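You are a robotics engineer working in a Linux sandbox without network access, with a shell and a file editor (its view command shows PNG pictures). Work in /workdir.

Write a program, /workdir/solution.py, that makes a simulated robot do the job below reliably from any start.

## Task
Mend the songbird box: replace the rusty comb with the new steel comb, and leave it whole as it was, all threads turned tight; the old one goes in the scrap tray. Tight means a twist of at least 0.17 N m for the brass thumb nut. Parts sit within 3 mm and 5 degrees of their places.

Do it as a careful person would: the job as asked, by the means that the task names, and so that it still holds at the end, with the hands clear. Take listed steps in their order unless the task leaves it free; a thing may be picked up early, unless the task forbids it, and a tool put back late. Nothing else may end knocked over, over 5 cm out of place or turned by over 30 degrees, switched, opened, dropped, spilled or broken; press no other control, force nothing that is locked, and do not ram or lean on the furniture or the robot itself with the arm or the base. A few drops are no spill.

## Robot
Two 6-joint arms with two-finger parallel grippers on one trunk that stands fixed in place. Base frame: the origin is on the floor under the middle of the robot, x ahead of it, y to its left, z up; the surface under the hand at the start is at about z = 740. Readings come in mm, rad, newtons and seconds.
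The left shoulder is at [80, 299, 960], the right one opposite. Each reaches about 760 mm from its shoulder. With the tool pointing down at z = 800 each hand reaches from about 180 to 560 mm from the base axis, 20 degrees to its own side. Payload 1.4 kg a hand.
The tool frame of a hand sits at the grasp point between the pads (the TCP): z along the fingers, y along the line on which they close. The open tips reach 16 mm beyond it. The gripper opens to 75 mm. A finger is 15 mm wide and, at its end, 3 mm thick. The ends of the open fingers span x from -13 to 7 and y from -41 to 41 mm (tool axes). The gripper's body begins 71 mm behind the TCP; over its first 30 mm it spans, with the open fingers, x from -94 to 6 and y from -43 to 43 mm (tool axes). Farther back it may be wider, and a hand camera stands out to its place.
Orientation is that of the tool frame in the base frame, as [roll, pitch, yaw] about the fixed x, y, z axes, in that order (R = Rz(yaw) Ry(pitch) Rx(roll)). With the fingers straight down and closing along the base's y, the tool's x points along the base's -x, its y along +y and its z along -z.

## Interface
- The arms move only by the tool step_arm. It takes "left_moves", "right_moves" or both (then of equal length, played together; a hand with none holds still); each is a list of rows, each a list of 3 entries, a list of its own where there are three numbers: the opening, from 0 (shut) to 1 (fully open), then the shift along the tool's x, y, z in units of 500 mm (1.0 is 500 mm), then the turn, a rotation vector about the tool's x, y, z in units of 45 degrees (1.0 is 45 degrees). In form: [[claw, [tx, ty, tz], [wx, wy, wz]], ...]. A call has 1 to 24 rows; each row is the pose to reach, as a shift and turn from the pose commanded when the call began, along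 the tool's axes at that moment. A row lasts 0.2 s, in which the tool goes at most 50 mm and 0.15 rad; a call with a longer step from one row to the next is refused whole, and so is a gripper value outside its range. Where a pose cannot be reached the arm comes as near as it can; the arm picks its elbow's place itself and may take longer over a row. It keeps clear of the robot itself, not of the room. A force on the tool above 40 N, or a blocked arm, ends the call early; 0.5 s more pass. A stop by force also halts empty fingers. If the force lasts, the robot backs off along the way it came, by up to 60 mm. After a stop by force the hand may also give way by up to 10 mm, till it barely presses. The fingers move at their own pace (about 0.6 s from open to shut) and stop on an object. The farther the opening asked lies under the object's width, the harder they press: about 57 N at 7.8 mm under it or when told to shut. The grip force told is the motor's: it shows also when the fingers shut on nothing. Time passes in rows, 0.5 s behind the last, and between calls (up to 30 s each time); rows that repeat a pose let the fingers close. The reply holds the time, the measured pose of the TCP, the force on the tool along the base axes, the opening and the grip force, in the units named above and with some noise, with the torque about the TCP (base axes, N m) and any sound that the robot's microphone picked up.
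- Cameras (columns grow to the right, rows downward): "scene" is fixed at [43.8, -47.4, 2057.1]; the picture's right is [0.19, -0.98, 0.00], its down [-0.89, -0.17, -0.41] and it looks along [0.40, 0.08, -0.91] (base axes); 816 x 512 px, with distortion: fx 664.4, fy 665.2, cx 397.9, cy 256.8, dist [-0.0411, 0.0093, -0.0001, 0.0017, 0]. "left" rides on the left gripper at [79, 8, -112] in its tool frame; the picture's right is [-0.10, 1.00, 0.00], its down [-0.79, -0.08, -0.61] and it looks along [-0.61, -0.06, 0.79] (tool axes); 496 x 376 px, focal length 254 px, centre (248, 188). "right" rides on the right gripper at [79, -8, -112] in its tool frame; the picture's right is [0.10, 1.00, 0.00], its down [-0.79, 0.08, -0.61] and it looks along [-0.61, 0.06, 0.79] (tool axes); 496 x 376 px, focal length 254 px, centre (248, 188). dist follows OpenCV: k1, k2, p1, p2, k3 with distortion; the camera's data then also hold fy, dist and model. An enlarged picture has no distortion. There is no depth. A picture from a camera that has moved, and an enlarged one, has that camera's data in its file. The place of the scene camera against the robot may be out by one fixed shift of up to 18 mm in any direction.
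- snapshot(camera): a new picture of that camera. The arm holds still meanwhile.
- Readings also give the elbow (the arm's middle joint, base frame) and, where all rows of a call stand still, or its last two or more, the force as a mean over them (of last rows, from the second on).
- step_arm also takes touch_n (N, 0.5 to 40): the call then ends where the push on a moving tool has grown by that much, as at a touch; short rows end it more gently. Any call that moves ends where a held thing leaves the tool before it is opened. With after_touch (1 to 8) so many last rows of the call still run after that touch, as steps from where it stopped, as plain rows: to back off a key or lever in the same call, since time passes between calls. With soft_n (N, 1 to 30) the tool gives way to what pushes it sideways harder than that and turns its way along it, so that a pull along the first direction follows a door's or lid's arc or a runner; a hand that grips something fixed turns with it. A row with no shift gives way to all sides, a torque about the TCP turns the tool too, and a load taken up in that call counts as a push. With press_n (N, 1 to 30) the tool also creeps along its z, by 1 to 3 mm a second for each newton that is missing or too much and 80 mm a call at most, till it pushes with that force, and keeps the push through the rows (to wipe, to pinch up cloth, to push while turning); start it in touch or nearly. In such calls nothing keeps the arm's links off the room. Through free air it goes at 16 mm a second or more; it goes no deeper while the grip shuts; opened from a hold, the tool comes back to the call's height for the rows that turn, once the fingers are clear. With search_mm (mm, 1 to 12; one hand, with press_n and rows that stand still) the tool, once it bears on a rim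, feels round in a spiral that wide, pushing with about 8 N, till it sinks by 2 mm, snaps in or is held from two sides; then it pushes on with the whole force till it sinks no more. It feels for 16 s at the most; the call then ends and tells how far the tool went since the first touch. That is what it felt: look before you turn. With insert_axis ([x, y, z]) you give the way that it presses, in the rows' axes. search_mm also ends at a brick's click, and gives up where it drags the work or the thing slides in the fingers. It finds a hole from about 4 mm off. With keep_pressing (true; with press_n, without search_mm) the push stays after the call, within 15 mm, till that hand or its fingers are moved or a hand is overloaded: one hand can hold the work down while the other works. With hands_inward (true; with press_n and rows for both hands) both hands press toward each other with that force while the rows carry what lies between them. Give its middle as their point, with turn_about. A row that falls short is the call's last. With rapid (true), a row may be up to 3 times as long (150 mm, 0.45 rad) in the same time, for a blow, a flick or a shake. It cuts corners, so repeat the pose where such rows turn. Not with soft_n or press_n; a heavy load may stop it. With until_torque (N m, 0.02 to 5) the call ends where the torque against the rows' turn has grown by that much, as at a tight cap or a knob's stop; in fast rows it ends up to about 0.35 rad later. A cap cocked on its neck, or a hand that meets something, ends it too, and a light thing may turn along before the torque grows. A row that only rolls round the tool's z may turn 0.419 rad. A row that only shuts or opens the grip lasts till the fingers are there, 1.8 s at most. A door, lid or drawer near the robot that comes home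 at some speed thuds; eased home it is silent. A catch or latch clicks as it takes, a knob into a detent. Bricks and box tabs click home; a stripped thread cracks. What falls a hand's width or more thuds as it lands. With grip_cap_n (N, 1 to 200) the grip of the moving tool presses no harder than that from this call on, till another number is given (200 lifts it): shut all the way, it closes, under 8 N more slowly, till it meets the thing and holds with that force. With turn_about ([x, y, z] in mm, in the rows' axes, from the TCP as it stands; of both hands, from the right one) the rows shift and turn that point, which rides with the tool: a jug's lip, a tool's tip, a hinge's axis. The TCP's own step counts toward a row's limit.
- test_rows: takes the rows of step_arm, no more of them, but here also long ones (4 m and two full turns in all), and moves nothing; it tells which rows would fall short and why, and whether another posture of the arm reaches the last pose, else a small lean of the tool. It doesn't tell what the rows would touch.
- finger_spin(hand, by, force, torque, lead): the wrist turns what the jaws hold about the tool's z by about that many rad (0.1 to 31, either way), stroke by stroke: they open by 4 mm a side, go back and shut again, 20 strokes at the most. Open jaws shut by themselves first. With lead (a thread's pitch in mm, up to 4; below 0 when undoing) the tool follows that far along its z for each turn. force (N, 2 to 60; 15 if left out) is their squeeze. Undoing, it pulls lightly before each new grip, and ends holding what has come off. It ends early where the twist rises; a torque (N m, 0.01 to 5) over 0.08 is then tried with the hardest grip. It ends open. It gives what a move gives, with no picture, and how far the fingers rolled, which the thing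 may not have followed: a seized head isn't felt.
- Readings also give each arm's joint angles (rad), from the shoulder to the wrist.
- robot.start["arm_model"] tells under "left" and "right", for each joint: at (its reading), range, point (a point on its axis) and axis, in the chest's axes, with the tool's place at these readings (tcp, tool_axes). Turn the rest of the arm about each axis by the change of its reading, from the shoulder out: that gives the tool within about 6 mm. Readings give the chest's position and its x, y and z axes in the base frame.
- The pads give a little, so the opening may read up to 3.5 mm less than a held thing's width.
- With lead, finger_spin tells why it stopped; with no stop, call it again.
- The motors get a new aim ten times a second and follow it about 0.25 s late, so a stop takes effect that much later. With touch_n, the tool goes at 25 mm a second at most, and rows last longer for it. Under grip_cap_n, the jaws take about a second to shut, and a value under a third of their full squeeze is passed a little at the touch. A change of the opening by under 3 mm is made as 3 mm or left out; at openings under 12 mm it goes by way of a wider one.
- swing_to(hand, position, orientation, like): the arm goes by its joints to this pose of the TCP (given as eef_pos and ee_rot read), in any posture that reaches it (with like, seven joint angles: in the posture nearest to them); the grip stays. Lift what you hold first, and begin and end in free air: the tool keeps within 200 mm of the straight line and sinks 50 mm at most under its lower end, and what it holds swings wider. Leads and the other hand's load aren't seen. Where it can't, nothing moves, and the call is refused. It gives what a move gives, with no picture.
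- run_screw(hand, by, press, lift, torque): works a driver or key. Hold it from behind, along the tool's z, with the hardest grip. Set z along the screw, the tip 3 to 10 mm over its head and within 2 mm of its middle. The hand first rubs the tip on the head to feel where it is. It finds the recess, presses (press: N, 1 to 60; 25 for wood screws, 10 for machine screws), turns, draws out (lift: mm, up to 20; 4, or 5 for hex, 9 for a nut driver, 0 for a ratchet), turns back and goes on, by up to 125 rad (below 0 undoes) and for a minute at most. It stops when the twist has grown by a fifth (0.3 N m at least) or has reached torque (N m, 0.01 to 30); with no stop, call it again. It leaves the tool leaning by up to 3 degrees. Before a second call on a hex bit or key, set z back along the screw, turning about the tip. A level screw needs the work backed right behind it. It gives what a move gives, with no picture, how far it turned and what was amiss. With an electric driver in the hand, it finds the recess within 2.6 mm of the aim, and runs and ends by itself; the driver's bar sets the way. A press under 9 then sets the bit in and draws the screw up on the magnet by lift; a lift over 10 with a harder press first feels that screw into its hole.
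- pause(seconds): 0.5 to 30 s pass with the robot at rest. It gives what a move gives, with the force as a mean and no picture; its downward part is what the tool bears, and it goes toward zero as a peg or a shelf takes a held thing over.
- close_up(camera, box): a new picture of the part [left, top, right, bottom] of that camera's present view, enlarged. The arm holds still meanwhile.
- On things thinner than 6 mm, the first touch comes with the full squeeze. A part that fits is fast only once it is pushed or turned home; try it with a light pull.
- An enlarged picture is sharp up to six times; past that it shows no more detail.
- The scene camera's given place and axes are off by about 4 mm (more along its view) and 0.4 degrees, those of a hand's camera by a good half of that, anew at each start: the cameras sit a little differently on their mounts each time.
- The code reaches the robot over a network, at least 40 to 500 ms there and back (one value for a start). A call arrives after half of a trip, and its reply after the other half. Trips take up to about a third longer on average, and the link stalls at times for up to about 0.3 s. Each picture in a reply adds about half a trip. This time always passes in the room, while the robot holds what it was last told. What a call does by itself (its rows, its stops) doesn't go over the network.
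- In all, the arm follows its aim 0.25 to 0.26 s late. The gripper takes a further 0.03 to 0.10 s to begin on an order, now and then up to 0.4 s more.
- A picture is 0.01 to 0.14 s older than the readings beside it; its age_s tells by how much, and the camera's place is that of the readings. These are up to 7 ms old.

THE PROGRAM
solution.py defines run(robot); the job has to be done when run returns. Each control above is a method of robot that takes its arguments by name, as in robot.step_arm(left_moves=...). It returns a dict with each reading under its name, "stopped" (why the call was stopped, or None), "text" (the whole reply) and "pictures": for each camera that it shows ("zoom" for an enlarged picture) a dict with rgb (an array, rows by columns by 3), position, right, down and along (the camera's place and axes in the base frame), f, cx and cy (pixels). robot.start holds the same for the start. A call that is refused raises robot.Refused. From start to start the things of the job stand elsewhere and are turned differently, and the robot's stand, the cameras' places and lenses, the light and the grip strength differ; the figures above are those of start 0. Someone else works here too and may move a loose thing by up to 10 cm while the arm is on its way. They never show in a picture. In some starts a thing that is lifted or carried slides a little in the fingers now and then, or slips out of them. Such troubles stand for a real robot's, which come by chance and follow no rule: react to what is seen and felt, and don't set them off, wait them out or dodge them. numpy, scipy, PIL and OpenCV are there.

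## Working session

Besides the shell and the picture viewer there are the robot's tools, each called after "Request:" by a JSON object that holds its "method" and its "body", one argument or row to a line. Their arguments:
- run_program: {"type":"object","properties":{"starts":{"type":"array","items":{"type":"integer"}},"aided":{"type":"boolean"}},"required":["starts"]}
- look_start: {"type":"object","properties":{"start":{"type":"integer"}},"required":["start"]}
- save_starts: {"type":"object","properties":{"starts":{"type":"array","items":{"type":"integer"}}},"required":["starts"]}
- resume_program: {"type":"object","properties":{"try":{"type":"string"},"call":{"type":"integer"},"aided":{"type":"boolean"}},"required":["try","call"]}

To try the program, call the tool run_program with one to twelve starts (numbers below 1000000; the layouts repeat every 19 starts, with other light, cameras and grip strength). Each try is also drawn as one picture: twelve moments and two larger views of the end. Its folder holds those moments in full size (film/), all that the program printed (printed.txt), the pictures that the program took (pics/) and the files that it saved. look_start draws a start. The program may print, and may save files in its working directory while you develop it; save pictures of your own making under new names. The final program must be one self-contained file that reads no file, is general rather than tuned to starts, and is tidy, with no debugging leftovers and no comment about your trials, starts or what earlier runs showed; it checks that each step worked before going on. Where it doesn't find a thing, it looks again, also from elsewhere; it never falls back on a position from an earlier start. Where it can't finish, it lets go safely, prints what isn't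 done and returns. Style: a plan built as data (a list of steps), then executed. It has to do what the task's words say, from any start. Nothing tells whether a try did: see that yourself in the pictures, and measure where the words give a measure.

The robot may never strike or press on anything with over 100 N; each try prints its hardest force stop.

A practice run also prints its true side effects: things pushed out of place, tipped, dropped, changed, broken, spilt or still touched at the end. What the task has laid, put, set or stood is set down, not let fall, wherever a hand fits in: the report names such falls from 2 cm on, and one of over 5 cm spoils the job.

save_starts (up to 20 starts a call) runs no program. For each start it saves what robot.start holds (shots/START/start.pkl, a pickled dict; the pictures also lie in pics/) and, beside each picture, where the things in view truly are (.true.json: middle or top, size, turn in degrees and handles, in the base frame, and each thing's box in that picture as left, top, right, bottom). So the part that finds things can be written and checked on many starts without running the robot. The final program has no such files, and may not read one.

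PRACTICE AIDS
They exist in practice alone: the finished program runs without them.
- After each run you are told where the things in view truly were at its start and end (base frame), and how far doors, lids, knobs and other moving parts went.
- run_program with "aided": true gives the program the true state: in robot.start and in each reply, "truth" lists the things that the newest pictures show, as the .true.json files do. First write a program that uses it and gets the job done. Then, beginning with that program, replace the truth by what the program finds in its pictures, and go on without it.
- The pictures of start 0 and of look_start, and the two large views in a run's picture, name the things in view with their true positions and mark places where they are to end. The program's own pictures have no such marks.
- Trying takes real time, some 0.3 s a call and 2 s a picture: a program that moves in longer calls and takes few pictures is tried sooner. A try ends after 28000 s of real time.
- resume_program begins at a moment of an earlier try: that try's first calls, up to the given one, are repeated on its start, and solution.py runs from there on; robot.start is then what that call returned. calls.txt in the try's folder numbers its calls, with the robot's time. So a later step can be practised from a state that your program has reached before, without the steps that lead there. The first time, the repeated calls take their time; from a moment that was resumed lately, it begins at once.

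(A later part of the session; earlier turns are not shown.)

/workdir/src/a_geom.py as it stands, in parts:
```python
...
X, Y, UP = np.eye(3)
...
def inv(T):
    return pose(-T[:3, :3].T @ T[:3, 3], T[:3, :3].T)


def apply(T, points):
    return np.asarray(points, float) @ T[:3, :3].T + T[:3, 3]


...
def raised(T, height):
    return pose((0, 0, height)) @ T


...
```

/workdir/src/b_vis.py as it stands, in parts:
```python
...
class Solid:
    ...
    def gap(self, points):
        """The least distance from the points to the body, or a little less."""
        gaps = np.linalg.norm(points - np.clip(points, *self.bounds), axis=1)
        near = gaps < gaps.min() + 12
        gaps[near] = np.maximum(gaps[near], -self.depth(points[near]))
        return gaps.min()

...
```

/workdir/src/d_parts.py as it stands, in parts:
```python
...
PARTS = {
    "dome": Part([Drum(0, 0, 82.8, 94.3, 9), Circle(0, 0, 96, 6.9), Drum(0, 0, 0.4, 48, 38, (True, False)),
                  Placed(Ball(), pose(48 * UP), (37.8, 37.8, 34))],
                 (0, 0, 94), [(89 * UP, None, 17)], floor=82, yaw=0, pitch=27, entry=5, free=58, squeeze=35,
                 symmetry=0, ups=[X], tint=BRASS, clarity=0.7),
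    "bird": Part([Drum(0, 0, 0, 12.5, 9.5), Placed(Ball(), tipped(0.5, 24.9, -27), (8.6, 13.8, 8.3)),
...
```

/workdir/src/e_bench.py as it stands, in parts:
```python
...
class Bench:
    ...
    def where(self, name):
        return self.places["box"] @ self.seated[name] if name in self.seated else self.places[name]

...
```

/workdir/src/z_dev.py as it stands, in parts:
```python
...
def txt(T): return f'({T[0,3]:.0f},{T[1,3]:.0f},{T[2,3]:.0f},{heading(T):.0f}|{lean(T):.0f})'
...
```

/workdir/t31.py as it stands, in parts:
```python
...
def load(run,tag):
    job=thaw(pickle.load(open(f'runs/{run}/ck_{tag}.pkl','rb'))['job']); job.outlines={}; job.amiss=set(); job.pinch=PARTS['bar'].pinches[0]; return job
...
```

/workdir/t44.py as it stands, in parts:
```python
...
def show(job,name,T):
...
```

```bash
cd /workdir && cat src/g_handle.py
```

```text
# ---------------------------------------------------------------- taking and setting down

PITCHES = (-30, -18, 0, 15, 30, 42, 48)


def most_upright(part, grasp):
    """The pose nearest to upright in which a hand at this grasp can set a part on the table."""
    slant, axis = 180 - lean(grasp), unit(np.cross(grasp[:3, 2], -UP) + 1e-9 * Y)
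    for angle in np.arange(max(0, slant - 48), slant + 1, 2):
        rest = part.resting(rot(angle * DEG * axis))
        if apply(rest @ grasp, BODY)[:, 2].min() > 2:
            break
    return rest


class Handling(Lookout):
    def headroom(self, name, T, hand):
        """How far the hand must rise from this pose for its tips to be over a part at T."""
        return PARTS[name].span(T)[1] - apply(hand, TIP * UP)[2] + 2

    def approach(self, name, grasp, pinch=None, slack=13):
        """Brings the open fingers down round a part, looking at it on the way."""
        arm, self.pinch = self.arm, pinch or PARTS[name].pinches[0]
        above = self.headroom(name, self.where(name), self.where(name) @ grasp)
        arm.opening = self.pinch.width + slack
        self.travel(raised(self.where(name) @ grasp, above + 35))
        self.look_at(name)
        for height, pace in ((above + 4, 15), (0, 8)):
            goal = raised(self.where(name) @ grasp, height)
            arm.go(raised(goal, arm.T[2, 3] - goal[2, 3]), goal, pace=pace)
            self.check()
            self.look_at(name)
        arm.settle(self.where(name) @ grasp, within=1.2)
        self.check()

    def grip(self, name):
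        """Shuts the fingers on a part, again and higher up where they catch what it sits on."""
        arm, width = self.arm, self.pinch.width
        arm.set_opening(0, grip_cap_n=PARTS[name].squeeze)
        for _ in range(2):
            if arm.width > width + 1.2:
                arm.set_opening(arm.width + 8)
                arm.glide([raised(arm.aim, 2.5)], pace=2.5, rest=2)
                arm.set_opening(0)
        if not -2.5 < arm.width - width < 1.2 + width / 40:
            self.lose(name, self.where(name)[:3, 3])
            raise Trouble(f"the fingers missed the {name}")
        self.check()

    def carry(self, name, hand):
        """Notes that the part, gripped with the hand at that pose, is squared up by the pads and goes with them."""
        hold = inv(hand) @ self.where(name)
        point, axis = apply(hold, self.pinch.point), self.pinch.axis
        across = unit(Y - hold[1, 2] * hold[:3, 2]) if axis is None else hold[:3, :3] @ axis
        square = turning(across, np.sign(across[1]) * Y)
        self.held, self.hold, self.balked = name, pose(point * [1, 0, 1], square) @ pose(-point) @ hold, False
        self.seated.pop(name, None)
        self.lying.discard(name)

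    def lift(self, name, height):
        """Grips a part and lifts it straight up; the pull grows by steps till the part comes."""
        arm = self.arm
        self.grip(name)
        start = arm.T
        for pull in range(12, 110, 8):
            arm.go(raised(start, pull), pace=4, rest=2)
            if arm.T[2, 3] - start[2, 3] > 7 or arm.stopped:
                break
        else:
            arm.go(start, pace=8)
            raise Trouble(f"the {name} does not come off")
        self.carry(name, start)
        self.check()
        arm.go(raised(start, max(height, arm.T[2, 3] - start[2, 3])), pace=8)
        self.check()
        self.inspect()

    def take_off(self, name):
        part = PARTS[name]
        self.approach(name, part.grasp(part.yaw, part.pitch, along=part.along))
        self.lift(name, part.free + 15)

    def usable(self, hand, width, ignore=(), room=0.1, gap=8):
        """Whether the hand can go straight down to this pose, within its reach and clear of the things around."""
        hands = [raised(hand, height) for height in (0, 15, 45)]
        points = self.cloud(hands, width)
        return points[:, 2].min() > TABLE - 1 and self.gap(points, ignore) > gap \
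            and all(self.arm.room(T) > room for T in hands[::2])

    def choose_grasp(self, name, ignore=()):
        """The most natural way to take a part that lies on the table, or None."""
        part, place = PARTS[name], self.where(name)
        bearing = self.bearing(place[:3, 3])
        turns = range(0, 360, 15) if part.symmetry == 0 else (0, 180)
        keeps_turn = name in ("steel comb", "bird", "cover", "bar", "dome")
        options = [(3 * abs(bank) + 4 * abs(skew) + abs(pitch - part.pitch) + abs(along - part.along)
                    + (70 * (turn != 0) if keeps_turn else abs(wrap(heading(place) + turn - bearing)) / 5),
                    part.yaw + turn + skew, pitch, bank, along)
                   for turn in turns for pitch in {part.pitch, 0, 22, 30, 36, 42} for bank in (0, -8, 8, -16, 16)
                   for skew in ((0, -15, 15, -30, 30) if name in ("bird", "cover") else (0,))
                   for along in {part.along, -part.leeway, 0}]
        for room, gap in ((0.12, 8), (0.02, 2)):
            for _, yaw, pitch, bank, along in sorted(options):
                grasp = part.grasp(yaw, pitch, bank, along)
                if abs(wrap(heading(place) + yaw - bearing)) < 140 \
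                        and self.usable(place @ grasp, part.width + 13, [name, *ignore], room, gap):
                    return grasp
        return None

    def righting_grasp(self, name):
        """The grasp, pinch and slack with which a part can be stood up, or else laid better for that; or None."""
        part, place, options = PARTS[name], self.where(name), []
        for (awkward, pinch, axis, askew), pitch, depth in itertools.product(part.all_pinches(), PITCHES, (8, 12, 14.5)):
            x, y, z = place[:3, :3] @ axis
            bank = np.arcsin(np.clip(z, -1, 1)) / DEG + askew
            if abs(bank) < 41:
                hand = pinching(apply(place, pinch.point), np.arctan2(-x, y) / DEG, pitch, bank, depth)
                left = lean(most_upright(part, inv(place) @ hand))
                ahead = place[:2, 2] @ level(0, 0, 0, facing(hand))[:2, 0]
                turn = abs(wrap(facing(hand) - self.bearing(place[:3, 3])))
                cost = (left / 2 if left < part.steady else left + 100 + 30 * ahead) \
                    + abs(bank) / 2 + abs(pitch - 15) / 8 + depth / 2 + turn / 30 + awkward
                options.append((cost, len(options), hand, pinch))
        for slack, room, gap in ((13, 0.08, 1.2), (7, 0.02, 0.4)):
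            for _, _, hand, pinch in sorted(options):
                if part.gap(place, self.cloud([hand], pinch.width + 5)) > 0 \
                        and self.usable(hand, pinch.width + slack, (), room, gap):
                    return inv(place) @ hand, pinch, slack
        return None

    def plan_shove(self, name):
        """The poses between which the shut fingertips push a part to where there is most room, or None."""
        part, place, options = PARTS[name], self.where(name), []
        core, point = apply(place, part.core), apply(place, np.mean(part.bulk[0].bounds, axis=0))
        point[2] = max(TABLE + 3, point[2] - 2)
        for angle in range(0, 360, 15):
            way = level(0, 0, 0, angle)[:3, 0]
            behind = next(s for s in itertools.count(0, 2) if part.gap(place, np.array([point - s * way])) > 11)
            for length in range(6, 130, 6):
                if self.gap(core + length * way + 2 * UP, [name]) <= 0:
                    break
                end, landed = point + length * way, core + length * way - (core[:, 2].min() - TABLE) * UP
                cost = length / 10 - min(self.gap(landed, [name]), 40) + max(0, 320 - end[0]) / 2 \
                    + max(0, np.linalg.norm(end[:2] - self.shoulder) - 480) / 2
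                if length % 30 == 0:
                    options.append((cost, len(options), point - behind * way, (length + 8) * way))
        for _, _, start, stroke in sorted(options)[:30]:
            for bank, pitch, turn in itertools.product((0, -15, 15), (15, 0, 35), (0, -25, 25, -50, 50, -80, 80)):
                hand = pinching(start, self.bearing(start) + turn, pitch, bank, TIP + 5.8 * np.tan(pitch * DEG))
                if self.usable(hand, 0, (), 0.03, 1) and all(
                        self.usable(pose(share * stroke) @ hand, 0, [name], 0.03, 1) for share in np.linspace(0.2, 1, 5)):
                    return hand, pose(stroke) @ hand
        return None

    def shove(self, name):
        """Pushes a part that the fingers can't take elsewhere, to be found again; gives the trouble to raise."""
        arm, hands, point = self.arm, self.plan_shove(name), self.where(name)[:3, 3]
        if hands:
            arm.opening, grasps = 0, [inv(self.where(name)) @ hand for hand in hands]
            self.travel(raised(hands[0], self.headroom(name, self.where(name), hands[0]) + 25))
            self.look_at(name)
            start, end = (self.where(name) @ grasp for grasp in grasps)
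            arm.go(raised(start, arm.T[2, 3] - start[2, 3]), start, pace=8)
            arm.settle(start, within=1.2)
            self.check()
            arm.go(end, pace=5, touch_n=12)
            point = point + (arm.T - start)[:3, 3]
            arm.glide([raised(arm.reading, 60)], pace=8)
        self.lose(name, point)
        return Trouble(f"the {name} lay where the fingers can't take it")

    def stand_up(self, name):
        """Brings a part that has fallen over or onto the box upright on the table, a quarter turn at a time."""
        for _ in range(5):
            if lean(self.where(name)) < 25 and not self.over_box(apply(self.where(name), PARTS[name].middle)):
                return
            way = self.righting_grasp(name)
            if way is None:
                raise self.shove(name)
            self.approach(name, *way)
            self.lift(name, 25)
            self.set_down(self.parking())
        raise Trouble(f"the {name} does not stand up")

    def pick_up(self, name):
        """Takes a part from the table; another one that is in the hand's way is first put elsewhere."""
        self.stand_up(name)
        grasp = self.choose_grasp(name)
        if grasp is None:
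            for other in sorted(self.lying & set(PARTS) - {name}):
                if not self.in_tray(other) and self.choose_grasp(name, [other]) is not None \
                        and self.choose_grasp(other) is not None:
                    self.shunned.append(self.where(other)[:3, 3])
                    self.pick_up(other)
                    self.set_down(self.parking())
                    return self.pick_up(name)
            raise self.shove(name)
        self.approach(name, grasp)
        self.lift(name, 25)

    def lower(self, goal, lag=5.0, most=25.0):
        """Lowers the held part to the goal and on till something bears it; tells by how much it ends above it."""
        arm, hand = self.arm, goal @ inv(self.hold)
        for depth in np.arange(lag + 2, most + 1, 5):
            arm.go(raised(hand, -depth), pace=4, rest=2)
            self.check()
            if arm.T[2, 3] - hand[2, 3] + depth > lag:
                break
        return arm.T[2, 3] - hand[2, 3]

    def let_go(self):
        """Eases off the push, opens and rises clear; gives the pose where the part was left."""
        arm, name = self.arm, self.held
        arm.glide([raised(arm.reading, -1)], pace=5)
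        left = arm.T @ self.hold
        arm.set_opening(self.pinch.width + 11)
        self.held = None
        arm.go(raised(arm.T, self.headroom(name, left, arm.T) + 12), pace=8)
        return left

    def set_down(self, spot):
        """Sets the held part down at a spot on a level surface, and sees how it lies there."""
        name = self.held
        self.travel(raised(spot, 25) @ inv(self.hold))
        self.inspect()
        self.arm.go(raised(spot, 8) @ inv(self.hold), pace=8, rest=0)
        high = self.lower(spot) > 9
        if high and not self.balked:
            self.balked = True
            self.shunned.append(spot[:3, 3])
            raise Trouble(f"something is in the way of the {name}")
        left = self.let_go()
        flat = PARTS[name].span(spot)[0] < TABLE + 1
        if high or flat and lean(spot) > 10:
            self.lose(name, apply(left, PARTS[name].middle))
            return self.find(name)
        self.lying.add(name)
        self.calibration.place(name, level(*left[:2, 3], TABLE if flat else TABLE + TRAY_FLOOR, heading(left)),
                               spread((4, 4, 0.2), (0.1, 0.1, 3)) if flat else spread((4, 4, 1), (1, 1, 3)))
        self.look_at(name)

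    def lanes(self):
        """Points that the hand will sweep where it has to work low: at the comb's seat, the tray and the new comb."""
        old, new = PARTS["rusty comb"], PARTS["steel comb"]
        grasp = old.grasp(0, old.pitch, along=old.along)
        hands = [self.places["box"] @ old.seat @ grasp]
        if "rusty comb" in self.seated:
            hands += [self.tray_spot(old, inv(grasp)) @ grasp @ pose((0, side, 0)) for side in (-12, 12)]
        if "steel comb" in self.lying:
            place = self.places["steel comb"]
            hands += [place @ new.grasp(turn, 40) for turn in (0, 180)
                      if abs(wrap(heading(place) + turn - self.bearing(place[:3, 3]))) < 110]
        return self.cloud(hands, 30)

    def parking(self, wish=None):
        """A free spot for the held part, near the box and out of the hand's way; if it can, it allows the grasp wish.

        A part that can't be stood upright as it is held is laid with its top towards the hand that takes it next.
        """
        part, lanes, grasp = PARTS[self.held], self.lanes(), inv(self.hold)
        body, rest, options = box_points(part.low, part.high, 25), most_upright(part, grasp), []
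        if lean(rest) > part.steady:
            wish = inv(rest) @ pinching(10 * UP, np.arctan2(*-rest[1::-1, 2]) / DEG, PITCHES[-1], 0, 8)
        hands, width = [grasp] + ([] if wish is None else [wish]), self.pinch.width + 13
        lifts = [max(6 * (lean(rest) > 1), -self.cloud([rest @ hand], width)[:, 2].min()) for hand in hands]
        for x, y, turn in itertools.product(range(270, 471, 25), range(-60, 571, 30), range(-90, 91, 30)):
            point = np.array([x, y, TABLE])
            bearing = self.bearing(point)
            spot = level(*point, bearing + turn - facing(rest @ grasp)) @ rest
            turns = [abs(wrap(facing(spot @ hand) - bearing)) for hand in hands]
            if np.linalg.norm(point[:2] - self.shoulder) > 240 \
                    and all(np.linalg.norm(point - other) > 40 + part.radius for other in self.shunned):
                far = np.linalg.norm(point[:2] - self.places["box"][:2, 3]) + max(0, 340 - x)
                options.append((far + turns[0] + 1.5 * sum(turns[1:]), len(options), spot, turns))
        for count, margin in itertools.product(range(len(hands), 0, -1), (45, 25, 10)):
            for _, _, spot, turns in sorted(options):
                points = apply(spot, body)
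                if max(turns[:count]) < 100 and points[:, 0].min() > NEAR_EDGE and self.gap(points) > margin \
                        and part.gap(spot, lanes) > margin * 0.6 \
                        and all(self.usable(raised(spot @ hand, lift), width, room=0.15, gap=margin * 0.6)
                                for hand, lift in zip(hands[:count], lifts)):
                    return spot
        raise Trouble(f"there is no room to put the {self.held} down")

    def tray_spot(self, part, hold):
        """The old comb's pose in the tray, its far end raised only if the hand can't reach otherwise."""
        middle = self.places["tray"][:3, 3]
        back = level(0, 0, 0, -facing(inv(hold))) @ pose((0, -part.middle[1], 0))
        heel = pose((part.low[0], 0, 0))
        for tilt, short, turn in itertools.product(range(0, 33, 4), (0, 10), (0, -15, 15, -30, 30)):
            spot = level(*middle[:2], TABLE + TRAY_FLOOR, self.bearing(middle) + turn) @ pose((-short, 0, 0)) \
                @ heel @ pose(axes=rot([0, -tilt * DEG, 0])) @ inv(heel) @ back
            if self.usable(spot @ inv(hold), part.width + 11, ["tray"], room=0.01):
                return spot
        raise Trouble("the tray is out of reach")
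```

```bash
cd /workdir && cat src/h_fit.py src/y_plan.py
```

```text
# ---------------------------------------------------------------- fitting parts on the box

ASIDE = [(0, 0), (0, 0), (-1.2, 0), (1.2, 0), (0, -1.2), (0, 1.2), (0, 0), (-2.4, 0), (2.4, 0), (0, -2.4), (0, 2.4)]


class Fitting(Handling):
    def __init__(self, robot):
        super().__init__(robot)
        self.amiss = set()  # nuts that are on their studs the wrong way

    def height_over(self, seat):
        return (inv(self.places["box"] @ seat) @ self.arm.T @ self.hold)[2, 3]

    def hand_over(self, seat, height):
        return raised(self.places["box"] @ seat, height) @ inv(self.hold)

    def seat_for_held(self, yaw=None):
        """The held part's seat; a round part's is turned so that the hand faces along yaw."""
        part = PARTS[self.held]
        turn = (part.yaw if yaw is None else yaw) - facing(inv(self.hold))
        return part.seat @ level(0, 0, 0, 0 if part.symmetry else turn)

    def held_handily(self):
        """Whether the held part can go on the box as it is gripped."""
        part, seat = PARTS[self.held], self.seat_for_held()
        hand = seat @ inv(self.hold)
        bank, pitch = np.arcsin(abs(hand[2, 1])) / DEG, np.arcsin(-hand[2, 0]) / DEG
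        return abs(wrap(facing(hand) - part.yaw)) < 20 and bank < 10 and abs(pitch - part.pitch) < 12 \
            and all(self.arm.room(self.hand_over(seat, height)) > 0.05 for height in (0, part.free + 16))

    def line_up(self, seat):
        """Measures the box and the held part in the same pictures; the cover hides the box."""
        part = PARTS[self.held]
        if self.held == "cover":
            self.inspect()
            return
        views = self.pictures("box", apply(seat, (0, 0, part.entry)), min(part.radius + 12, 60))
        self.inspect(views)
        self.expect_at_place("box", views)

    def peer_round(self, seat):
        """Measures the box from both sides of the held cover."""
        for side in (-1, 1):
            self.travel(self.hand_over(pose((-70, 175 * side, 0)) @ seat, PARTS["cover"].free))
            self.expect_at_place("box", [self.arm.view()])

    def feel_down(self, seat, depth):
        """Lowers the held part till it catches or is within depth of its seat; tells whether it got there."""
        part, height, last = PARTS[self.held], self.height_over(seat), np.inf
        while depth < height < last - 1:
            self.arm.go(self.hand_over(seat, min(height, part.entry) - 9), pace=2.5, rest=2)
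            self.check()
            height, last = self.height_over(seat), height
            log(f"    height {height:.1f}") #dev
        return height <= depth

    def thread_on(self, seat, depth):
        """Brings the held part onto what takes it, to within depth of its seat; where it catches, it is tried aside."""
        arm, part = self.arm, PARTS[self.held]
        if self.held == "cover":
            self.peer_round(seat)
        self.travel(self.hand_over(seat, part.free + 16))
        self.line_up(seat)
        for x, y in ASIDE:
            aim = pose((x, y, 0)) @ seat
            arm.go(self.hand_over(aim, part.entry + 6), pace=8)
            self.check()
            self.line_up(seat)
            arm.settle(self.hand_over(aim, part.entry + 3), within=0.6)
            log("    peck", x, y, (inv(self.places["box"]) @ arm.T @ self.hold)[:2, 3] - seat[:2, 3]) #dev
            if self.feel_down(aim, depth):
                return
        raise Trouble(f"the {self.held} does not go on")

    def snap_home(self, seat):
        """Pushes the held part ever harder till it is heard to take."""
        arm = self.arm
        for push in range(8, 125, 6):
            arm.go(self.hand_over(seat, -push), pace=3, rest=2)
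            if re.search("snap|click", arm.text):
                return
            self.check()
            if arm.force[2] > 33:
                break
        arm.go(self.hand_over(seat, 0), pace=6)
        raise Trouble(f"the {self.held} does not click home")

    def gauge(self, name, cov, share=SHOWS):
        """Measures a part on the box; gives its pose beside its seat, or None if it doesn't show there."""
        part, seat = PARTS[name], self.seated[name]
        views = self.pictures("box", apply(seat, part.middle), np.clip(part.radius + 12, 45, 60))
        box = self.sight("box", views, without=name)
        fit = Fit(views, part.shape, box.T @ seat, cov, [(self.shape("box", name), box.T)])
        log(f"    gauge {name} share {fit.share:.2f} n {fit.count}", as_nudge(inv(box.T @ seat) @ fit.T) / SIX) #dev
        return inv(box.T @ seat) @ fit.T if box.good and fit.share > share and fit.count > 40 else None

    def check_seat(self, name):
        """Sees that a part sits in its place, from a second side if it doesn't seem to."""
        part, seat = PARTS[name], self.seated[name]
        for turn in (None, -20, 35):
            if turn:
                self.view_from(apply(self.where(name), part.middle), 170 + 1.2 * part.radius, turn, 25)
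            off = self.gauge(name, spread((1.2, 1.2, 2), (1, 1, 3)))
            if off is not None and np.linalg.norm(off[:3, 3]) < 2.5 and lean(off) < 2.5 \
                    and (abs(heading(off)) < 3.5 or not part.symmetry):
                return
        if off is None:
            self.lose(name, self.where(name)[:3, 3])
        else:
            self.seated[name] = seat @ off
        raise Trouble(f"the {name} does not sit in its place")

    def seen_on_box(self, name):
        """Looks whether a part that was lost close to its seat is there, or has stuck on its way down."""
        part, last = PARTS[name], self.lost[name]
        seat = raised(part.seat, min(part.entry / 2, 5))
        if last is None or np.linalg.norm((self.places["box"] @ seat)[:2, 3] - last[:2]) > 40:
            return False
        self.seated[name] = seat
        self.view_from(apply(self.where(name), part.middle), 170 + 1.2 * part.radius, -20, 25)
        off = self.gauge(name, spread((1.5, 1.5, max(3, part.entry / 3)), (3, 3, 6)), share=0.45)
        if off is None or (seat @ off)[2, 3] < part.seat[2, 3] - 2.5:
            self.lose(name, last)
            return False
        self.seated[name] = seat @ off
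        del self.lost[name]
        return True

    # ------------------------------------------------------------ the nuts

    def nut_pose(self, name, yaw, rise=0.0):
        part = PARTS[name]
        return raised(self.places["box"] @ self.seated.get(name, part.seat) @ part.grasp(yaw, part.pitch), rise)

    def nut_height(self, name):
        return self.seated[name][2, 3] - PARTS[name].seat[2, 3]

    def swing(self, name):
        """The widest range of headings through which the hand can turn a nut."""
        yaws = [yaw for yaw in range(-100, 91, 5) if self.arm.room(self.nut_pose(name, yaw)) > 0.13]
        if len(yaws) < 12:
            raise Trouble(f"the {name} is out of reach")
        return yaws[0], yaws[-1]

    def arc(self, name, start, end, step, rise=0.0):
        """The rows that turn the hand about a nut's axis; the last is repeated."""
        shares = [*np.linspace(0, 1, int(abs(end - start) / step) + 2)[1:], 1]
        return [self.arm.as_read(self.nut_pose(name, start + share * (end - start), rise * share)) for share in shares]

    def gauge_nut(self, name):
        """Corrects the height of a nut on its stud, as reckoned from its turns, by a picture."""
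        off = self.gauge(name, spread((0.2, 0.2, 1.2), 0.1))
        if off is not None:
            self.seated[name] = raised(self.seated[name], off[2, 3])
        log(f"    nut height {self.nut_height(name):.2f}") #dev

    def reach_round(self, name, start):
        """Sets the open fingers round a nut, facing along start."""
        part = PARTS[name]
        self.approach(name, part.grasp(0, part.pitch))
        for here, there in ((0, -start), (-start, start)) if start < 0 else ((0, start),):
            self.arm.send(self.arc(name, here, np.clip(there, *self.swing(name)), 20), rapid=True)
            self.gauge_nut(name)

    def swing_back(self, name, here, start):
        """Lets go of a nut and turns the hand back for the next stroke."""
        rows = [self.arm.as_read(self.nut_pose(name, here))] * 2 + self.arc(name, here, start, 24)
        self.arm.send(rows, [0] + [PARTS[name].width + 11] * (len(rows) - 1), rapid=True)
        self.check()

    def draw_off(self, name):
        """Pulls lightly at the gripped nut, and lifts it off its stud if it is free."""
        arm, low = self.arm, self.arm.T
        arm.go(raised(low, 13), pace=6, rest=2)
        if arm.T[2, 3] - low[2, 3] > 3.5:
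            self.carry(name, low)
            arm.go(raised(low, 25), pace=8)
            self.check()
            self.inspect()
        return self.held == name

    def unscrew(self, name):
        """Turns a nut off stroke by stroke; near the thread's end it is tried with a pull after each."""
        arm, (start, end) = self.arm, self.swing(name)
        rise = THREAD_PITCH * (end - start) / 360
        self.reach_round(name, start)
        for count in range(int((5 + max(0.0, LOOSE - self.nut_height(name))) / rise)):
            self.grip(name)
            yaw = end if count or self.nut_height(name) < LOOSE else start
            if yaw == end:
                arm.send(self.arc(name, start, end, 10, rise), rapid=True)
                self.check()
                self.seated[name] = raised(self.seated[name], rise)
            loose = self.nut_height(name) >= LOOSE or name in self.amiss
            if loose and self.draw_off(name):
                return
            self.swing_back(name, yaw, start)
            if loose or count % 3 == 0:
                self.gauge_nut(name)
        raise Trouble(f"the {name} does not come off")

    def start_nut(self):
        """Sets the held nut on its stud and gives it a first turn."""
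        arm, name, part = self.arm, self.held, PARTS[self.held]
        end, start = self.swing(name)
        seat = self.seat_for_held(start)
        self.thread_on(seat, 7.5)
        self.lower(self.places["box"] @ raised(seat, 4.5))
        turn = [arm.as_read(self.hand_over(seat @ level(0, 0, 0, a), 0)) for a in np.linspace(0, end - start, 20)]
        arm.send(turn + turn[-1:], rapid=True, until_torque=0.25)
        height, here = self.height_over(seat), facing(inv(self.places["box"]) @ arm.T)
        self.held, self.seated[name] = None, raised(part.seat, np.clip(height, 4, 5))
        self.swing_back(name, here, start)

    def wind(self, name, start, end):
        """One stroke down the thread, which ends early where the nut resists; gives the heading that it got to."""
        arm = self.arm
        self.grip(name)
        arm.send(self.arc(name, start, end, 10, THREAD_PITCH * (end - start) / 360), rapid=True, until_torque=0.2)
        yaw = facing(inv(self.places["box"]) @ arm.T)
        self.seated[name] = raised(self.seated[name], THREAD_PITCH * (yaw - start) / 360)
        return yaw

    def tighten(self, name, yaw, end, drag):
        """Twists a nut up step by step; gives the heading that it got to and the twist beyond the wrist's drag."""
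        twist = 0.0
        while yaw > end + 4 and twist < TIGHT:
            yaw -= 6
            self.arm.glide([self.arm.as_read(self.nut_pose(name, yaw))], rest=3)
            self.check()
            twist = max(twist, self.arm.torque[2] - drag)
        return yaw, twist

    def run_down(self, name):
        """Turns a nut that is on its stud down till it is tight, or as tight as the pads can make it."""
        arm, (end, start), drags, stalls = self.arm, self.swing(name), [0.05], 0
        for count in range(int(8 * 360 / THREAD_PITCH / (start - end))):
            if count % 3 == 0 or stalls:
                self.gauge_nut(name)
            yaw, twist = self.wind(name, start, end), 0.0
            if "torque" not in (arm.stopped or ""):
                drags.append(arm.torque[2])
            else:
                stalls += 1
                if self.nut_height(name) < DOWN:
                    yaw, twist = self.tighten(name, yaw, end, max(0.05, np.median(drags)))
            done = twist >= (TIGHT if stalls < 3 else TIGHT_ENOUGH)
            self.swing_back(name, yaw, yaw if done else start)
            if done:
                self.gauge_nut(name)
                if -SUNK < self.nut_height(name) < DOWN:
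                    arm.go(raised(arm.T, 30), pace=8)
                    return
            if done or stalls > 4:
                break
        self.amiss.add(name)
        raise Trouble(f"the {name} does not come tight at its seat")


# ---------------------------------------------------------------- the job

class Job(Fitting):
    """The steps of the job. Each can be begun again from wherever a trouble left it."""

    def get_ready(self):
        Arm(self.robot, "right").go(tool((280, -330, 1000)))
        self.arm.go(tool((300, 400, 1000)), tool((300, 420, 900), 50))
        self.learn_camera()
        self.arm.go(tool((300, 400, 1000)))

    def locate(self, name, side):
        if name not in self.lying:
            self.find(name, side)
        if name == "box":
            self.survey_box()

    def fetch(self, name):
        if name in self.lying:
            self.pick_up(name)
        elif name in self.seated:
            (self.unscrew if name.endswith("nut") else self.take_off)(name)

    def put_aside(self, name):
        self.fetch(name)
        self.set_down(self.parking())

    def old_comb(self):
        """The name that the rusty comb goes by: where it has fallen on its back, it is taken as it lies."""
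        for name, other in (("rusty comb", "upturned comb"), ("upturned comb", "rusty comb")):
            if name in self.lying and lean(self.where(name)) > 110:
                turn = inv(UPTURN) if name == "rusty comb" else UPTURN
                self.calibration.place(other, self.where(name) @ turn, spread((3, 3, 1), (1, 1, 3)))
                self.lying ^= {name, other}
        return "upturned comb" if "upturned comb" in (*self.lying, self.held) else "rusty comb"

    def scrap(self):
        name = self.old_comb()
        if self.in_tray(name):
            return
        self.fetch(name)
        self.view_from(self.places["tray"][:3, 3], 270, turn=25, pitch=28)
        self.look_at("tray")
        self.travel(raised(self.tray_spot(PARTS[name], self.hold), 45) @ inv(self.hold))
        self.look_at("tray")
        self.set_down(self.tray_spot(PARTS[name], self.hold))
        if not self.in_tray(name):
            raise Trouble(f"the {name} is not in the tray")

    def fetch_to_fit(self, name):
        """Takes a part, and takes it anew from the table if the first grip doesn't suit the box."""
        part = PARTS[name]
        self.fetch(name)
        for _ in range(3):
            if not self.held_handily():
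                self.set_down(self.parking(part.grasp(part.yaw, part.pitch)))
                self.pick_up(name)

    def put_on(self, name):
        self.fetch_to_fit(name)
        seat = self.seat_for_held()
        if name == "bird":
            self.thread_on(seat, 6)
            self.snap_home(seat)
        else:
            self.thread_on(seat, 2.8)
            height = self.lower(self.places["box"] @ seat)
            if name in ("cover", "dome"):
                self.arm.settle(self.hand_over(seat, height), within=0.7)
        self.let_go()
        self.seated[name] = seat
        self.check_seat(name)

    def screw_on(self, name):
        if name in self.amiss:
            self.put_aside(name)
            self.amiss.remove(name)
            self.lose(name, self.where(name)[:3, 3])
            self.find(name)
        if name in self.seated:
            self.reach_round(name, self.swing(name)[1])
        else:
            self.fetch_to_fit(name)
            self.start_nut()
        self.run_down(name)

    def withdraw(self):
        self.travel(tool((300, 400, 1000)))

    def get_clear(self):
        """Brings the hand straight up out of whatever it was at, with what it holds or else open."""
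        arm = self.arm
        if not self.held:
            arm.glide([arm.reading], pace=6)
            arm.set_opening(min(FULL_OPENING, max(arm.width, 17) + 11))
        rise = 15 + (PARTS[self.held].free if self.held else 45)
        if arm.T[2, 3] < TABLE + 260:
            arm.go(self.off_stand(raised(arm.T, rise)), pace=8)

    def recover(self, afresh):
        """Gets clear and finds what is lost; to begin afresh, it also puts down what it holds."""
        self.get_clear()
        for name in sorted(self.lost, key=list(THINGS).index):
            if name not in PARTS or not self.seen_on_box(name):
                self.find(name)
        if afresh and self.held:
            self.set_down(self.parking())

    def stand_down(self):
        """Puts down what the hand holds and takes the hand away."""
        for _ in range(3):
                self.get_clear()
                if self.held:
                    self.set_down(self.parking())
                return self.withdraw()


PLAN = [
    ("get the arms and the hand's camera ready", Job.get_ready),
    *[(f"find the {name}", Job.locate, name, side) for name, side in (("box", 0), ("steel comb", 1), ("tray", -1))],
    *[(f"take the {name} off", Job.put_aside, name) for name in ("dome", "bird", "cover", "near nut", "far nut", "bar")],
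    ("put the rusty comb in the scrap tray", Job.scrap),
    *[(f"put the {name} on", Job.put_on, name) for name in ("steel comb", "bar")],
    *[(f"turn the {name} on tight", Job.screw_on, name) for name in ("far nut", "near nut")],
    *[(f"put the {name} on", Job.put_on, name) for name in ("cover", "bird", "dome")],
    ("take the hand clear", Job.withdraw),
]
ATTEMPTS = 8


def attempt(job, text, action, *arguments):
    """Does one step, again after a trouble; tells whether it was done."""
    for count in range(ATTEMPTS):
        try:
            if count:
                job.recover(afresh=count > 1)
            action(job, *arguments)
            return True
        except Exception as trouble:
            print(f"{text}: {trouble}")
            log("!! TROUBLE", text, trouble, "" if isinstance(trouble, Trouble) else traceback.format_exc()) #dev
    return False


def run(robot):
    job = Job(robot)
    for index, step in enumerate(PLAN):
        if not attempt(job, *step):
            job.stand_down()
            print("Not done:", "; ".join(text for text, *_ in PLAN[index:]))
            return
    print("The box is mended and whole, and the rusty comb lies in the scrap tray.")
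```

```bash
cd /workdir && cat src/z_dev.py dev.sh build.sh; sed -n 1,70p runs/035_start14/dbg.txt
```

```text
import pickle, os, sys, time, traceback
np.set_printoptions(precision=2,suppress=True,linewidth=170)
SIX=np.array([1,1,1,DEG,DEG,DEG])
def realtime():
    open('.t','w').write('x'); return os.stat('.t').st_mtime
class Rec:
    "dev only: logs every call"
    def __init__(s,robot,n=0):
        s.r=robot; s.start=robot.start; s.Refused=robot.Refused; s.n=n
        s.L=[('start',{},s.strip(s.start),None)]; s.n=n; s.f=open('dbg.txt','w'); s.np=0; s.t0=realtime(); s.fits=[]; s.truth={}
        s.note(s.start)
    def note(s,r):
        if r.get('truth'): s.last_truth=r['truth']
        for t in r.get('truth') or []: s.truth[t['name']]=t
    def strip(s,r):
        d={k:v for k,v in r.items() if k!='pictures'}; d['pics']={c:{**{k:v for k,v in p.items() if k!='rgb'}} for c,p in r.get('pictures',{}).items()}; return d
    def __getattr__(s,name):
        def call(**kw):
            s.n+=1
            r=getattr(s.r,name)(**kw); s.note(r)
            s.L.append((name if name not in('snapshot','close_up') else 'snap',kw,s.strip(r),None))
            if 'left_eef_pos' in r:
                extra=[l for l in r['text'].split('\n') if not l.startswith(('left_','right_','chest','t:','left joints','right joints'))]
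                o={k:v for k,v in kw.items() if not k.endswith('_moves') and k not in('rapid','grip_cap_n')}
                s.log(f"#{s.n} {len(kw.get('left_moves',kw.get('right_moves',[])))}r {o or ''} t={r['t']:.0f} p={r['left_eef_pos']} F={np.round(r.get('left_mean force',r['left_contact_force']),1).tolist()} Tz={r['left_ft_torque'][2]} w={r['left_gripper_width']} {' | '.join(extra)}")
            else: s.np+=1
            return r
        return call
    def log(s,*a): print(*a,file=s.f,flush=True)
    def save(s):
        pickle.dump(s.L,open('log.pkl','wb')); pickle.dump(freeze(s.fits),open('fits.pkl','wb'))
def freeze(o,memo=None):
    memo={} if memo is None else memo
    if isinstance(o,Rec): return ('@robot',)
    if isinstance(o,Pinch): return {'@pinch':list(o)}
    if id(o) in memo: return memo[id(o)][0]
    if isinstance(o,dict):
        d={}; memo[id(o)]=(d,o); d.update({k:freeze(v,memo) for k,v in o.items() if k not in('reply','cache','tone','tensor')}); return d
    if isinstance(o,(list,tuple)): return type(o)(freeze(v,memo) for v in o)
    if globals().get(type(o).__name__) is type(o) and hasattr(o,'__dict__'):
        d={'@':type(o).__name__}; memo[id(o)]=(d,o); d['v']=freeze(o.__dict__,memo); return d
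    return o
def thaw(o,robot=None,memo=None):
    memo={} if memo is None else memo
    if isinstance(o,tuple) and len(o)==1 and isinstance(o[0],str) and o[0]=='@robot': return robot
    if id(o) in memo: return memo[id(o)]
    if isinstance(o,dict) and '@pinch' in o: return Pinch(*o['@pinch'])
    if isinstance(o,dict) and '@' in o:
        x=object.__new__(globals()[o['@']]); memo[id(o)]=x; x.__dict__.update(thaw(o['v'],robot,memo)); return x
    if isinstance(o,dict):
        d={}; memo[id(o)]=d; d.update({k:thaw(v,robot,memo) for k,v in o.items()}); return d
    if isinstance(o,(list,tuple)): return type(o)(thaw(v,robot,memo) for v in o)
    return o
REC=[None]
def log(*a): REC[0].log(*a)
_view=Arm.view
def _v(self,*a,**k):
    v=_view(self,*a,**k); v.index=REC[0].np-1; return v
def _wrapfit(cls,name):
    f=getattr(cls,name)
    def g(self,*a,**k):
        r=f(self,*a,**k); F=r
        if isinstance(F,Fit):
            what=a[0] if a and isinstance(a[0],str) else self.held
            log(f"  {name} {what} fit{len(REC[0].fits)} pic{[getattr(v,'index',-1) for v in F.views]} share={F.share:.2f} n={F.count} d={as_nudge(inv(F.guess)@F.T)/SIX}")
            REC[0].fits.append(dict(what=what,views=[(getattr(v,'index',-1),v.mount) for v in F.views],width=self.arm.width,shape=F.shape,others=F.others,guess=F.guess,prior=F.prior,T=F.T,hand=self.arm.T))
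        else: log(f"  {name} {[x for x in a if isinstance(x,(str,int,float))]} -> {r}")
        return r
    setattr(cls,name,g)
def txt(T): return f'({T[0,3]:.0f},{T[1,3]:.0f},{T[2,3]:.0f},{heading(T):.0f}|{lean(T):.0f})'
def dev_run(robot,steps,resume=None,until=None):
    Arm.view=_v
    for n in ('sight','inspect','learn_camera','lower'): _wrapfit(Job,n)
    for n in ('plan_shove','righting_grasp'):
        def g(self,*a,f=getattr(Job,n),n=n):
            t=time.process_time(); r=f(self,*a); log(f"  {n} ->",r and ([txt(h) for h in r] if n=='plan_shove' else (txt(self.where(a[0])@r[0]),r[1].width,r[2])),f"{time.process_time()-t:.1f}s"); return r
        setattr(Job,n,g)
    for n in ('parking','tray_spot'):
        def g(self,*a,f=getattr(Job,n),n=n):
            t=time.process_time(); r=f(self,*a); log(f"  {n} -> {txt(r)} hand {facing(r@inv(self.hold if n=='parking' else a[1])):.0f} {time.process_time()-t:.1f}s"); return r
        setattr(Job,n,g)
    first=0
    if resume:
        ck=pickle.load(open(f'/workdir/runs/{resume[0]}/ck_{resume[1]}.pkl','rb'))
        rec=REC[0]=Rec(robot,ck['n']); job=thaw(ck['job'],rec); first=int(str(resume[1]).split('r')[0]); job.outlines={}; job.__dict__.setdefault('amiss',set()); job.__dict__.setdefault('balked',False); job.__dict__.setdefault('pinch',PARTS[job.held or 'bar'].pinches[0])
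    else:
        rec=REC[0]=Rec(robot); job=Job(rec)
    now=[first]; rcv=Job.recover
    def ck(tag,text):
        job.outlines={}; pickle.dump(dict(n=rec.n,job=freeze(job)),open(f'ck_{tag}.pkl','wb'))
        log(f"== step {tag} at call {rec.n} real {realtime()-rec.t0:.0f}s cpu {time.process_time():.0f}s: {text}")
    def recover(self,afresh=False): ck(f'{now[0]}r{rec.n}','recover'); rcv(self,afresh)
    Job.recover=recover
    try:
        if resume and 'r' in str(resume[1]):
            try: job.recover()
            except Trouble as e: log('!! TROUBLE',e)
        for i,step in list(enumerate(steps))[first:until]:
            now[0]=i; ck(i,step[0])
            if not attempt(job,*step):
                job.stand_down(); print('NOT DONE',step[0]); break
        else: ck(i+1,'end'); print('done')
    except Exception:
        log(traceback.format_exc()); print(traceback.format_exc()[-600:])
    finally: rec.save()
# sh dev.sh [RESUME tuple] [until]
cd /workdir; cat src/[a-y]_*.py src/z_dev.py > solution.py; echo "def run(robot): dev_run(robot,PLAN,${1:-None},${2:-None})" >> solution.py; python -c "import ast;ast.parse(open('solution.py').read())"
cd /workdir; cat src/[a-y]_*.py | grep -v '#dev$' > solution.py; python -c "import ast;ast.parse(open('solution.py').read())"
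== step 12r456 at call 456 real 0s cpu 0s: recover
#457 2r  t=672 p=[521.2, 244.1, 844.8] F=[0.9, 0.7, -0.6] Tz=-0.03 w=0.0 
#458 3r  t=674 p=[521.5, 243.5, 846.6] F=[-1.9, 0.6, -0.2] Tz=-0.01 w=28.0 
#459 9r  t=676 p=[520.0, 244.1, 901.2] F=[-6.6, 0.1, -2.9] Tz=-0.01 w=28.0 
#460 12r  t=679 p=[496.9, 265.3, 879.6] F=[1.8, -0.2, -0.2] Tz=0.01 w=28.0 
  sight box fit0 pic[0, 1] share=0.51 n=1822 d=[0.06 1.15 0.43 0.17 0.08 0.32]
    gauge bar share 0.66 n 370 [ -2.95  -0.09 -10.27  -6.87   0.19  -0.35]
#463 12r  t=683 p=[491.8, 281.8, 957.4] F=[-2.1, -0.3, -1.7] Tz=0.02 w=0.0 
  sight box fit1 pic[2] share=0.59 n=1125 d=[-0.45 -0.38 -0.13  0.12 -0.07  0.01]
#465 12r  t=686 p=[465.8, 216.6, 972.5] F=[2.4, -1.1, 1.4] Tz=-0.01 w=0.0 
  sight box fit2 pic[3] share=0.64 n=1096 d=[-1.58 -0.65  0.02 -0.1   0.19 -0.13]
#467 12r  t=690 p=[445.4, 143.9, 955.4] F=[-0.2, 0.4, 0.2] Tz=-0.01 w=0.0 
  sight box fit3 pic[4] share=0.59 n=1082 d=[-0.17  0.81  0.23 -0.03  0.12  0.06]
    guess on box (-7,27,51,-180|60) -> (-6,28,49,-180|43) 0.42 60 402 True
    guess on box (-7,35,53,-4|120) -> (-5,35,55,2|136) 0.39 37 404 True
    guess on box (-7,31,45,0|0) -> (-4,33,42,0|3) 0.68 101 293 True
    guess on box (-7,35,51,-4|60) -> (-6,38,51,0|64) 0.47 54 364 True
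    guess on box (-7,29,48,-180|30) -> (-4,31,42,180|6) 0.51 75 302 True
    guess on box (-7,33,48,-180|30) -> (-5,34,43,-180|10) 0.59 82 283 True
    guess on box (-7,29,48,-4|30) -> (-4,32,41,-0|3) 0.50 76 307 True
    guess on box (-7,37,48,4|30) -> (-4,34,43,0|9) 0.57 78 296 True
    guess on box (-55,-7,32,88|60) -> (-50,-9,26,87|66) 0.13 18 253 False
    guess on box (-47,-0,41,-95|120) -> (-47,-1,38,-83|118) 0.19 15 341 True
    guess on box (51,-131,6,4|60) -> (50,-134,9,0|58) 0.09 32 284 False
    guess on box (-55,28,32,88|60) -> (-50,28,24,88|67) 0.18 28 258 False
    guess on box (-7,24,57,173|120) -> (-6,29,55,180|115) 0.41 52 379 True
    guess on box (-55,4,39,81|60) -> (-55,4,35,86|62) 0.18 19 354 True
#469 8r  t=716 p=[484.1, 219.5, 881.1] F=[-0.3, -0.6, 1.3] Tz=0.01 w=0.0 
  sight box fit4 pic[5] share=0.49 n=1467 d=[-0.05  0.76 -0.33  0.04  0.11  0.21]
    guess on box (-4,33,42,0|3) -> (-4,34,43,0|7) 0.59 118 459 True
== step 12 at call 470 real 67s cpu 28s: put the bar on
  righting_grasp -> None 2.8s
  plan_shove -> None 5.5s
!! TROUBLE put the bar on the bar lay where the fingers can't take it 
== step 12r470 at call 470 real 75s cpu 36s: recover
#471 2r  t=726 p=[482.5, 219.6, 879.7] F=[-0.1, 0.4, -0.2] Tz=0.0 w=0.0 
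#472 3r  t=727 p=[482.2, 218.7, 878.5] F=[2.1, -0.4, -0.1] Tz=-0.03 w=28.0 
#473 9r  t=730 p=[480.6, 218.8, 933.9] F=[0.2, 0.7, -0.8] Tz=-0.03 w=28.0 
#474 10r  t=732 p=[496.7, 266.2, 880.9] F=[2.0, -0.7, 0.3] Tz=0.01 w=28.0 
  sight box fit5 pic[6, 7] share=0.52 n=1819 d=[0.1  0.7  0.61 0.02 0.01 0.23]
    gauge bar share 0.65 n 371 [ -2.99  -0.19 -10.36  -7.05   0.22  -0.35]
#477 12r  t=736 p=[493.0, 281.7, 958.5] F=[-3.9, -0.9, -1.3] Tz=0.01 w=0.0 
  sight box fit6 pic[8] share=0.59 n=1127 d=[ 0.17  0.11 -0.55  0.18 -0.11  0.02]
#479 12r  t=740 p=[466.0, 216.7, 975.0] F=[-1.5, 0.8, -0.7] Tz=-0.02 w=0.0 
  sight box fit7 pic[9] share=0.64 n=1096 d=[-1.46 -0.46  0.03 -0.08  0.19 -0.06]
#481 12r  t=743 p=[444.6, 143.6, 955.6] F=[2.1, -0.4, 0.5] Tz=-0.03 w=0.0 
  sight box fit8 pic[10] share=0.58 n=1081 d=[ 0.06  0.68  0.1  -0.03  0.06  0.06]
    guess on box (-7,27,51,-180|60) -> (-5,28,47,179|51) 0.39 43 405 True
    guess on box (-7,35,53,-4|120) -> (-5,35,55,2|136) 0.40 47 405 True
    guess on box (-7,31,45,0|0) -> (-4,33,42,0|3) 0.64 92 284 True
    guess on box (-7,35,51,-4|60) -> (-7,38,50,1|57) 0.45 39 294 True
    guess on box (-7,29,48,-180|30) -> (-4,32,41,180|5) 0.48 72 311 True
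    guess on box (-7,37,48,4|30) -> (-4,34,44,-0|12) 0.49 67 305 True
    guess on box (-7,37,48,-180|30) -> (-4,34,43,-180|11) 0.53 72 254 True
    guess on box (-7,29,48,-4|30) -> (-4,32,41,-0|4) 0.49 78 301 True
    guess on box (53,-128,6,11|60) -> (53,-133,9,0|59) 0.08 31 295 False
    guess on box (-6,29,53,-4|90) -> (-6,40,57,2|89) 0.35 30 391 True
    guess on box (-7,27,53,-180|120) -> (-6,30,55,-173|123) 0.45 40 293 True
    guess on box (51,-139,8,-173|120) -> (55,-146,5,179|122) 0.30 38 259 False
    guess on box (-55,-3,32,88|60) -> (-50,-2,25,86|67) 0.09 18 244 False
    guess on box (-47,-0,41,-95|120) -> (-46,-3,37,-89|118) 0.16 15 319 True
#483 8r  t=769 p=[485.5, 219.8, 882.1] F=[-0.9, -0.1, 0.2] Tz=0.0 w=0.0 
  sight box fit9 pic[11] share=0.48 n=1443 d=[ 0.09  0.43 -0.35  0.06  0.11  0.11]
    guess on box (-4,33,42,0|3) -> (-4,34,42,0|6) 0.59 123 464 True
  righting_grasp -> None 3.1s
  plan_shove -> None 5.9s
!! TROUBLE put the bar on the bar lay where the fingers can't take it 
== step 12r484 at call 484 real 158s cpu 73s: recover
#485 2r  t=780 p=[485.2, 219.4, 882.1] F=[-0.2, -0.2, 0.4] Tz=-0.04 w=0.0 
#486 3r  t=782 p=[485.1, 219.2, 882.0] F=[0.5, -0.3, -0.0] Tz=0.01 w=28.0 
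```

```bash
cd /workdir; cat t44.py; ls runs/035_start14 | head -30; cat sub.py
```

```text
from t31 import *
def pb2(h): return txt(h)+pb(h)+f' f{facing(h):.0f}'
def show(job,name,T):
    job.seated.pop(name,None); job.lost.pop(name,None); job.lying.discard(name); job.balked=False
    print(name,txt(T),'buried',job.buried(apply(T,PARTS[name].core)),'plaus',job.plausible(name,T))
    job.lying.add(name); job.places[name]=T; 
    if name=='rusty comb': name=job.old_comb()
    T=job.where(name); t=time.process_time()
    if lean(T)<25 and not job.over_box(apply(T,PARTS[name].middle)):
        g=job.choose_grasp(name); print('  choose',None if g is None else pb2(T@g),f'{time.process_time()-t:.0f}s')
        if g is not None and 'comb' in name:
            job.pinch=PARTS[name].pinches[0]; job.arm.opening=0
            try: print('  tray',pb2(job.tray_spot(PARTS[name],inv(g))@g))
            except Trouble as e: print('  ',e)
    else:
        w=job.righting_grasp(name); print('  right',w and (pb2(T@w[0]),w[1].width,w[2]),f'{time.process_time()-t:.0f}s')
    t=time.process_time(); h=job.plan_shove(name); print('  shove',h and [pb2(x) for x in h],f'{time.process_time()-t:.0f}s')
if __name__=='__main__':
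    for y in (31,33,36):
        j=load('033_start14','12r456'); show(j,'bar',j.places['box']@level(0,y,44.5))
    j=load('033_start14','12r456'); show(j,'bar',j.places['box']@level(0,56,44))
    j=load('033_start14','12r456'); show(j,'bar',j.places['box']@level(0,56,37)@pose(axes=rot([86*DEG,0,0]))@pose((0,0,-4.5)))
    j=load('033_start14','12r456'); show(j,'bar',j.places['box']@level(-75,0,0,90))
    for yaw in (105,60,15,150):
        j=load('033_start10','10r327'); show(j,'rusty comb',level(643,244,740,yaw)@PARTS['rusty comb'].rests[1])
    j=load('033_start8','10r388'); print(txt(j.places['box'])); show(j,'rusty comb',level(504,282,740,166)@PARTS['rusty comb'].rests[1])
    j=load('033_start8','10r388'); show(j,'rusty comb',j.places['box']@level(0,56,32.5))
calls.txt
ck_12.pkl
ck_12r456.pkl
ck_12r470.pkl
ck_12r484.pkl
ck_12r498.pkl
ck_12r512.pkl
ck_12r526.pkl
ck_12r540.pkl
ck_12r554.pkl
dbg.txt
film
film.png
fits.pkl
log.pkl
pics
printed.txt
solution.py
def sub(p,*pairs):
    s=open(p).read()
    for a,b in pairs:
        assert s.count(a)==1,(p,a,s.count(a))
        s=s.replace(a,b)
    open(p,'w').write(s)
def between(p,a,b,new):
    s=open(p).read(); i=s.index(a); j=s.index(b,i) if b else len(s); open(p,'w').write(s[:i]+new+s[j:])
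```

```bash
cd /workdir && cat t31.py | head -40; cat > t47.py <<'E'
from t44 import *
j=load('035_start14','12')
T=j.where('bar'); B=j.places['box']
print(txt(inv(B)@T), j.seated.keys(), txt(j.seated['steel comb']))
core=apply(T,PARTS['bar'].core)
for h in range(0,7): print(h, j.gap(core+h*UP,['bar']))
for h in (0,1,2,3):
    j=load('035_start14','12'); show(j,'bar',raised(T,h))
E
timeout 400 python t47.py
```

```text
"t31.py NAME TAG N [box] : planner only, stand_up from random rests"
import sys,os,pickle,time,glob
os.environ['OMP_NUM_THREADS']=os.environ['OPENBLAS_NUM_THREADS']='1'
sys.path.insert(0,'.')
import solution as S
from solution import *
S.log=lambda *a:0
def load(run,tag):
    job=thaw(pickle.load(open(f'runs/{run}/ck_{tag}.pkl','rb'))['job']); job.outlines={}; job.amiss=set(); job.pinch=PARTS['bar'].pinches[0]; return job
def pb(h): return f"p{np.arctan2(-h[2,0],-h[2,2])/DEG:.0f} b{np.arcsin(h[2,1])/DEG:.0f}"
def settle(name,spot):
    part=PARTS[name]; l=lean(spot)
    if 'nut' in name: k=0 if l<65 else 1 if l<110 else 2
    elif name=='bird': k=0 if l<20 else 1 if spot[2,0]>0 else 2
    elif name=='dome': k=0 if l<45 else 1
    else: k=int(np.argmax([r[2,:3]@spot[2,:3] for r in part.rests]))
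    up=part.rests[k][2,:3]
    if part.symmetry==0 and k==1: up=unit(spot[2,:3]*[1,1,0])
    if name=='bar': up=np.eye(3)[1+np.argmax(np.abs(spot[2,1:3]))]; up=up*np.sign(up@spot[2,:3])
    R=turning(spot[:3,:3]@up,UP)@spot[:3,:3]
    return pose((*apply(spot,part.middle)[:2],TABLE))@part.resting(R)
def trial(job,name,T):
    part=PARTS[name]; job.seated.pop(name,None); job.lying.add(name); job.places[name]=T; out=[]
    for _ in range(5):
        if lean(job.where(name))<25 and not job.over_box(apply(job.where(name),part.middle)):
            g=job.choose_grasp(name); return g is not None,out+['pick' if g is not None else 'NO PICK']
        try:
            t=time.process_time(); g,job.pinch=job.righting_grasp(name); hand=job.where(name)@g; t1=time.process_time()-t
            out.append(f"[{lean(job.where(name)):.0f} w{job.pinch.width:.0f} {pb(hand)} f{wrap(facing(hand)-job.bearing(hand[:3,3])):.0f} {t1:.0f}s")
            job.carry(name,hand); t=time.process_time(); spot=job.parking(); h=spot@inv(job.hold)
            out.append(f"-> {lean(spot):.0f} {pb(h)} ({spot[0,3]:.0f},{spot[1,3]:.0f}) {time.process_time()-t:.0f}s]")
            job.held=None; job.lying.add(name); job.places[name]=settle(name,spot)
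        except Trouble as e: return False,out+[str(e)]
    return False,out
if __name__=='__main__':
    name,tag,N=sys.argv[1],sys.argv[2],int(sys.argv[3]); rng=np.random.default_rng(1); ok=0
    runs=[f'026_start{n}' for n in (126,127,129,130,131,132,133,134,136)]
    for i in range(N):
        job=load(runs[i%len(runs)],tag); part=PARTS[name]; c=job.where(name)[:3,3].copy(); job.lying.discard(name); job.seated.pop(name,None)
        while True:
(-4,34,43,0|7) dict_keys(['steel comb']) (0,56,41,0|0)
0 0.0
1 0.24163350371097758
2 1.2416331744898117
3 2.241632845268532
4 3.2416325160473662
5 4.241632186826086
6 5.24163185760492
bar (535,226,782,0|7) buried False plaus True
  right None 3s
  shove None 5s
bar (535,226,783,0|7) buried False plaus True
  right None 3s
  shove ['(581,230,802,-98|159)p15 b-15 f-8', '(453,230,802,-98|159)p15 b-15 f-8'] 0s
bar (535,226,784,0|7) buried False plaus True
  right None 3s
  shove ['(581,230,803,-98|159)p15 b-15 f-8', '(453,230,803,-98|159)p15 b-15 f-8'] 0s
bar (535,226,785,0|7) buried False plaus True
  right None 3s
  shove ['(579,235,804,-58|145)p35 b0 f-58', '(451,235,804,-58|145)p35 b0 f-58'] 0s
```

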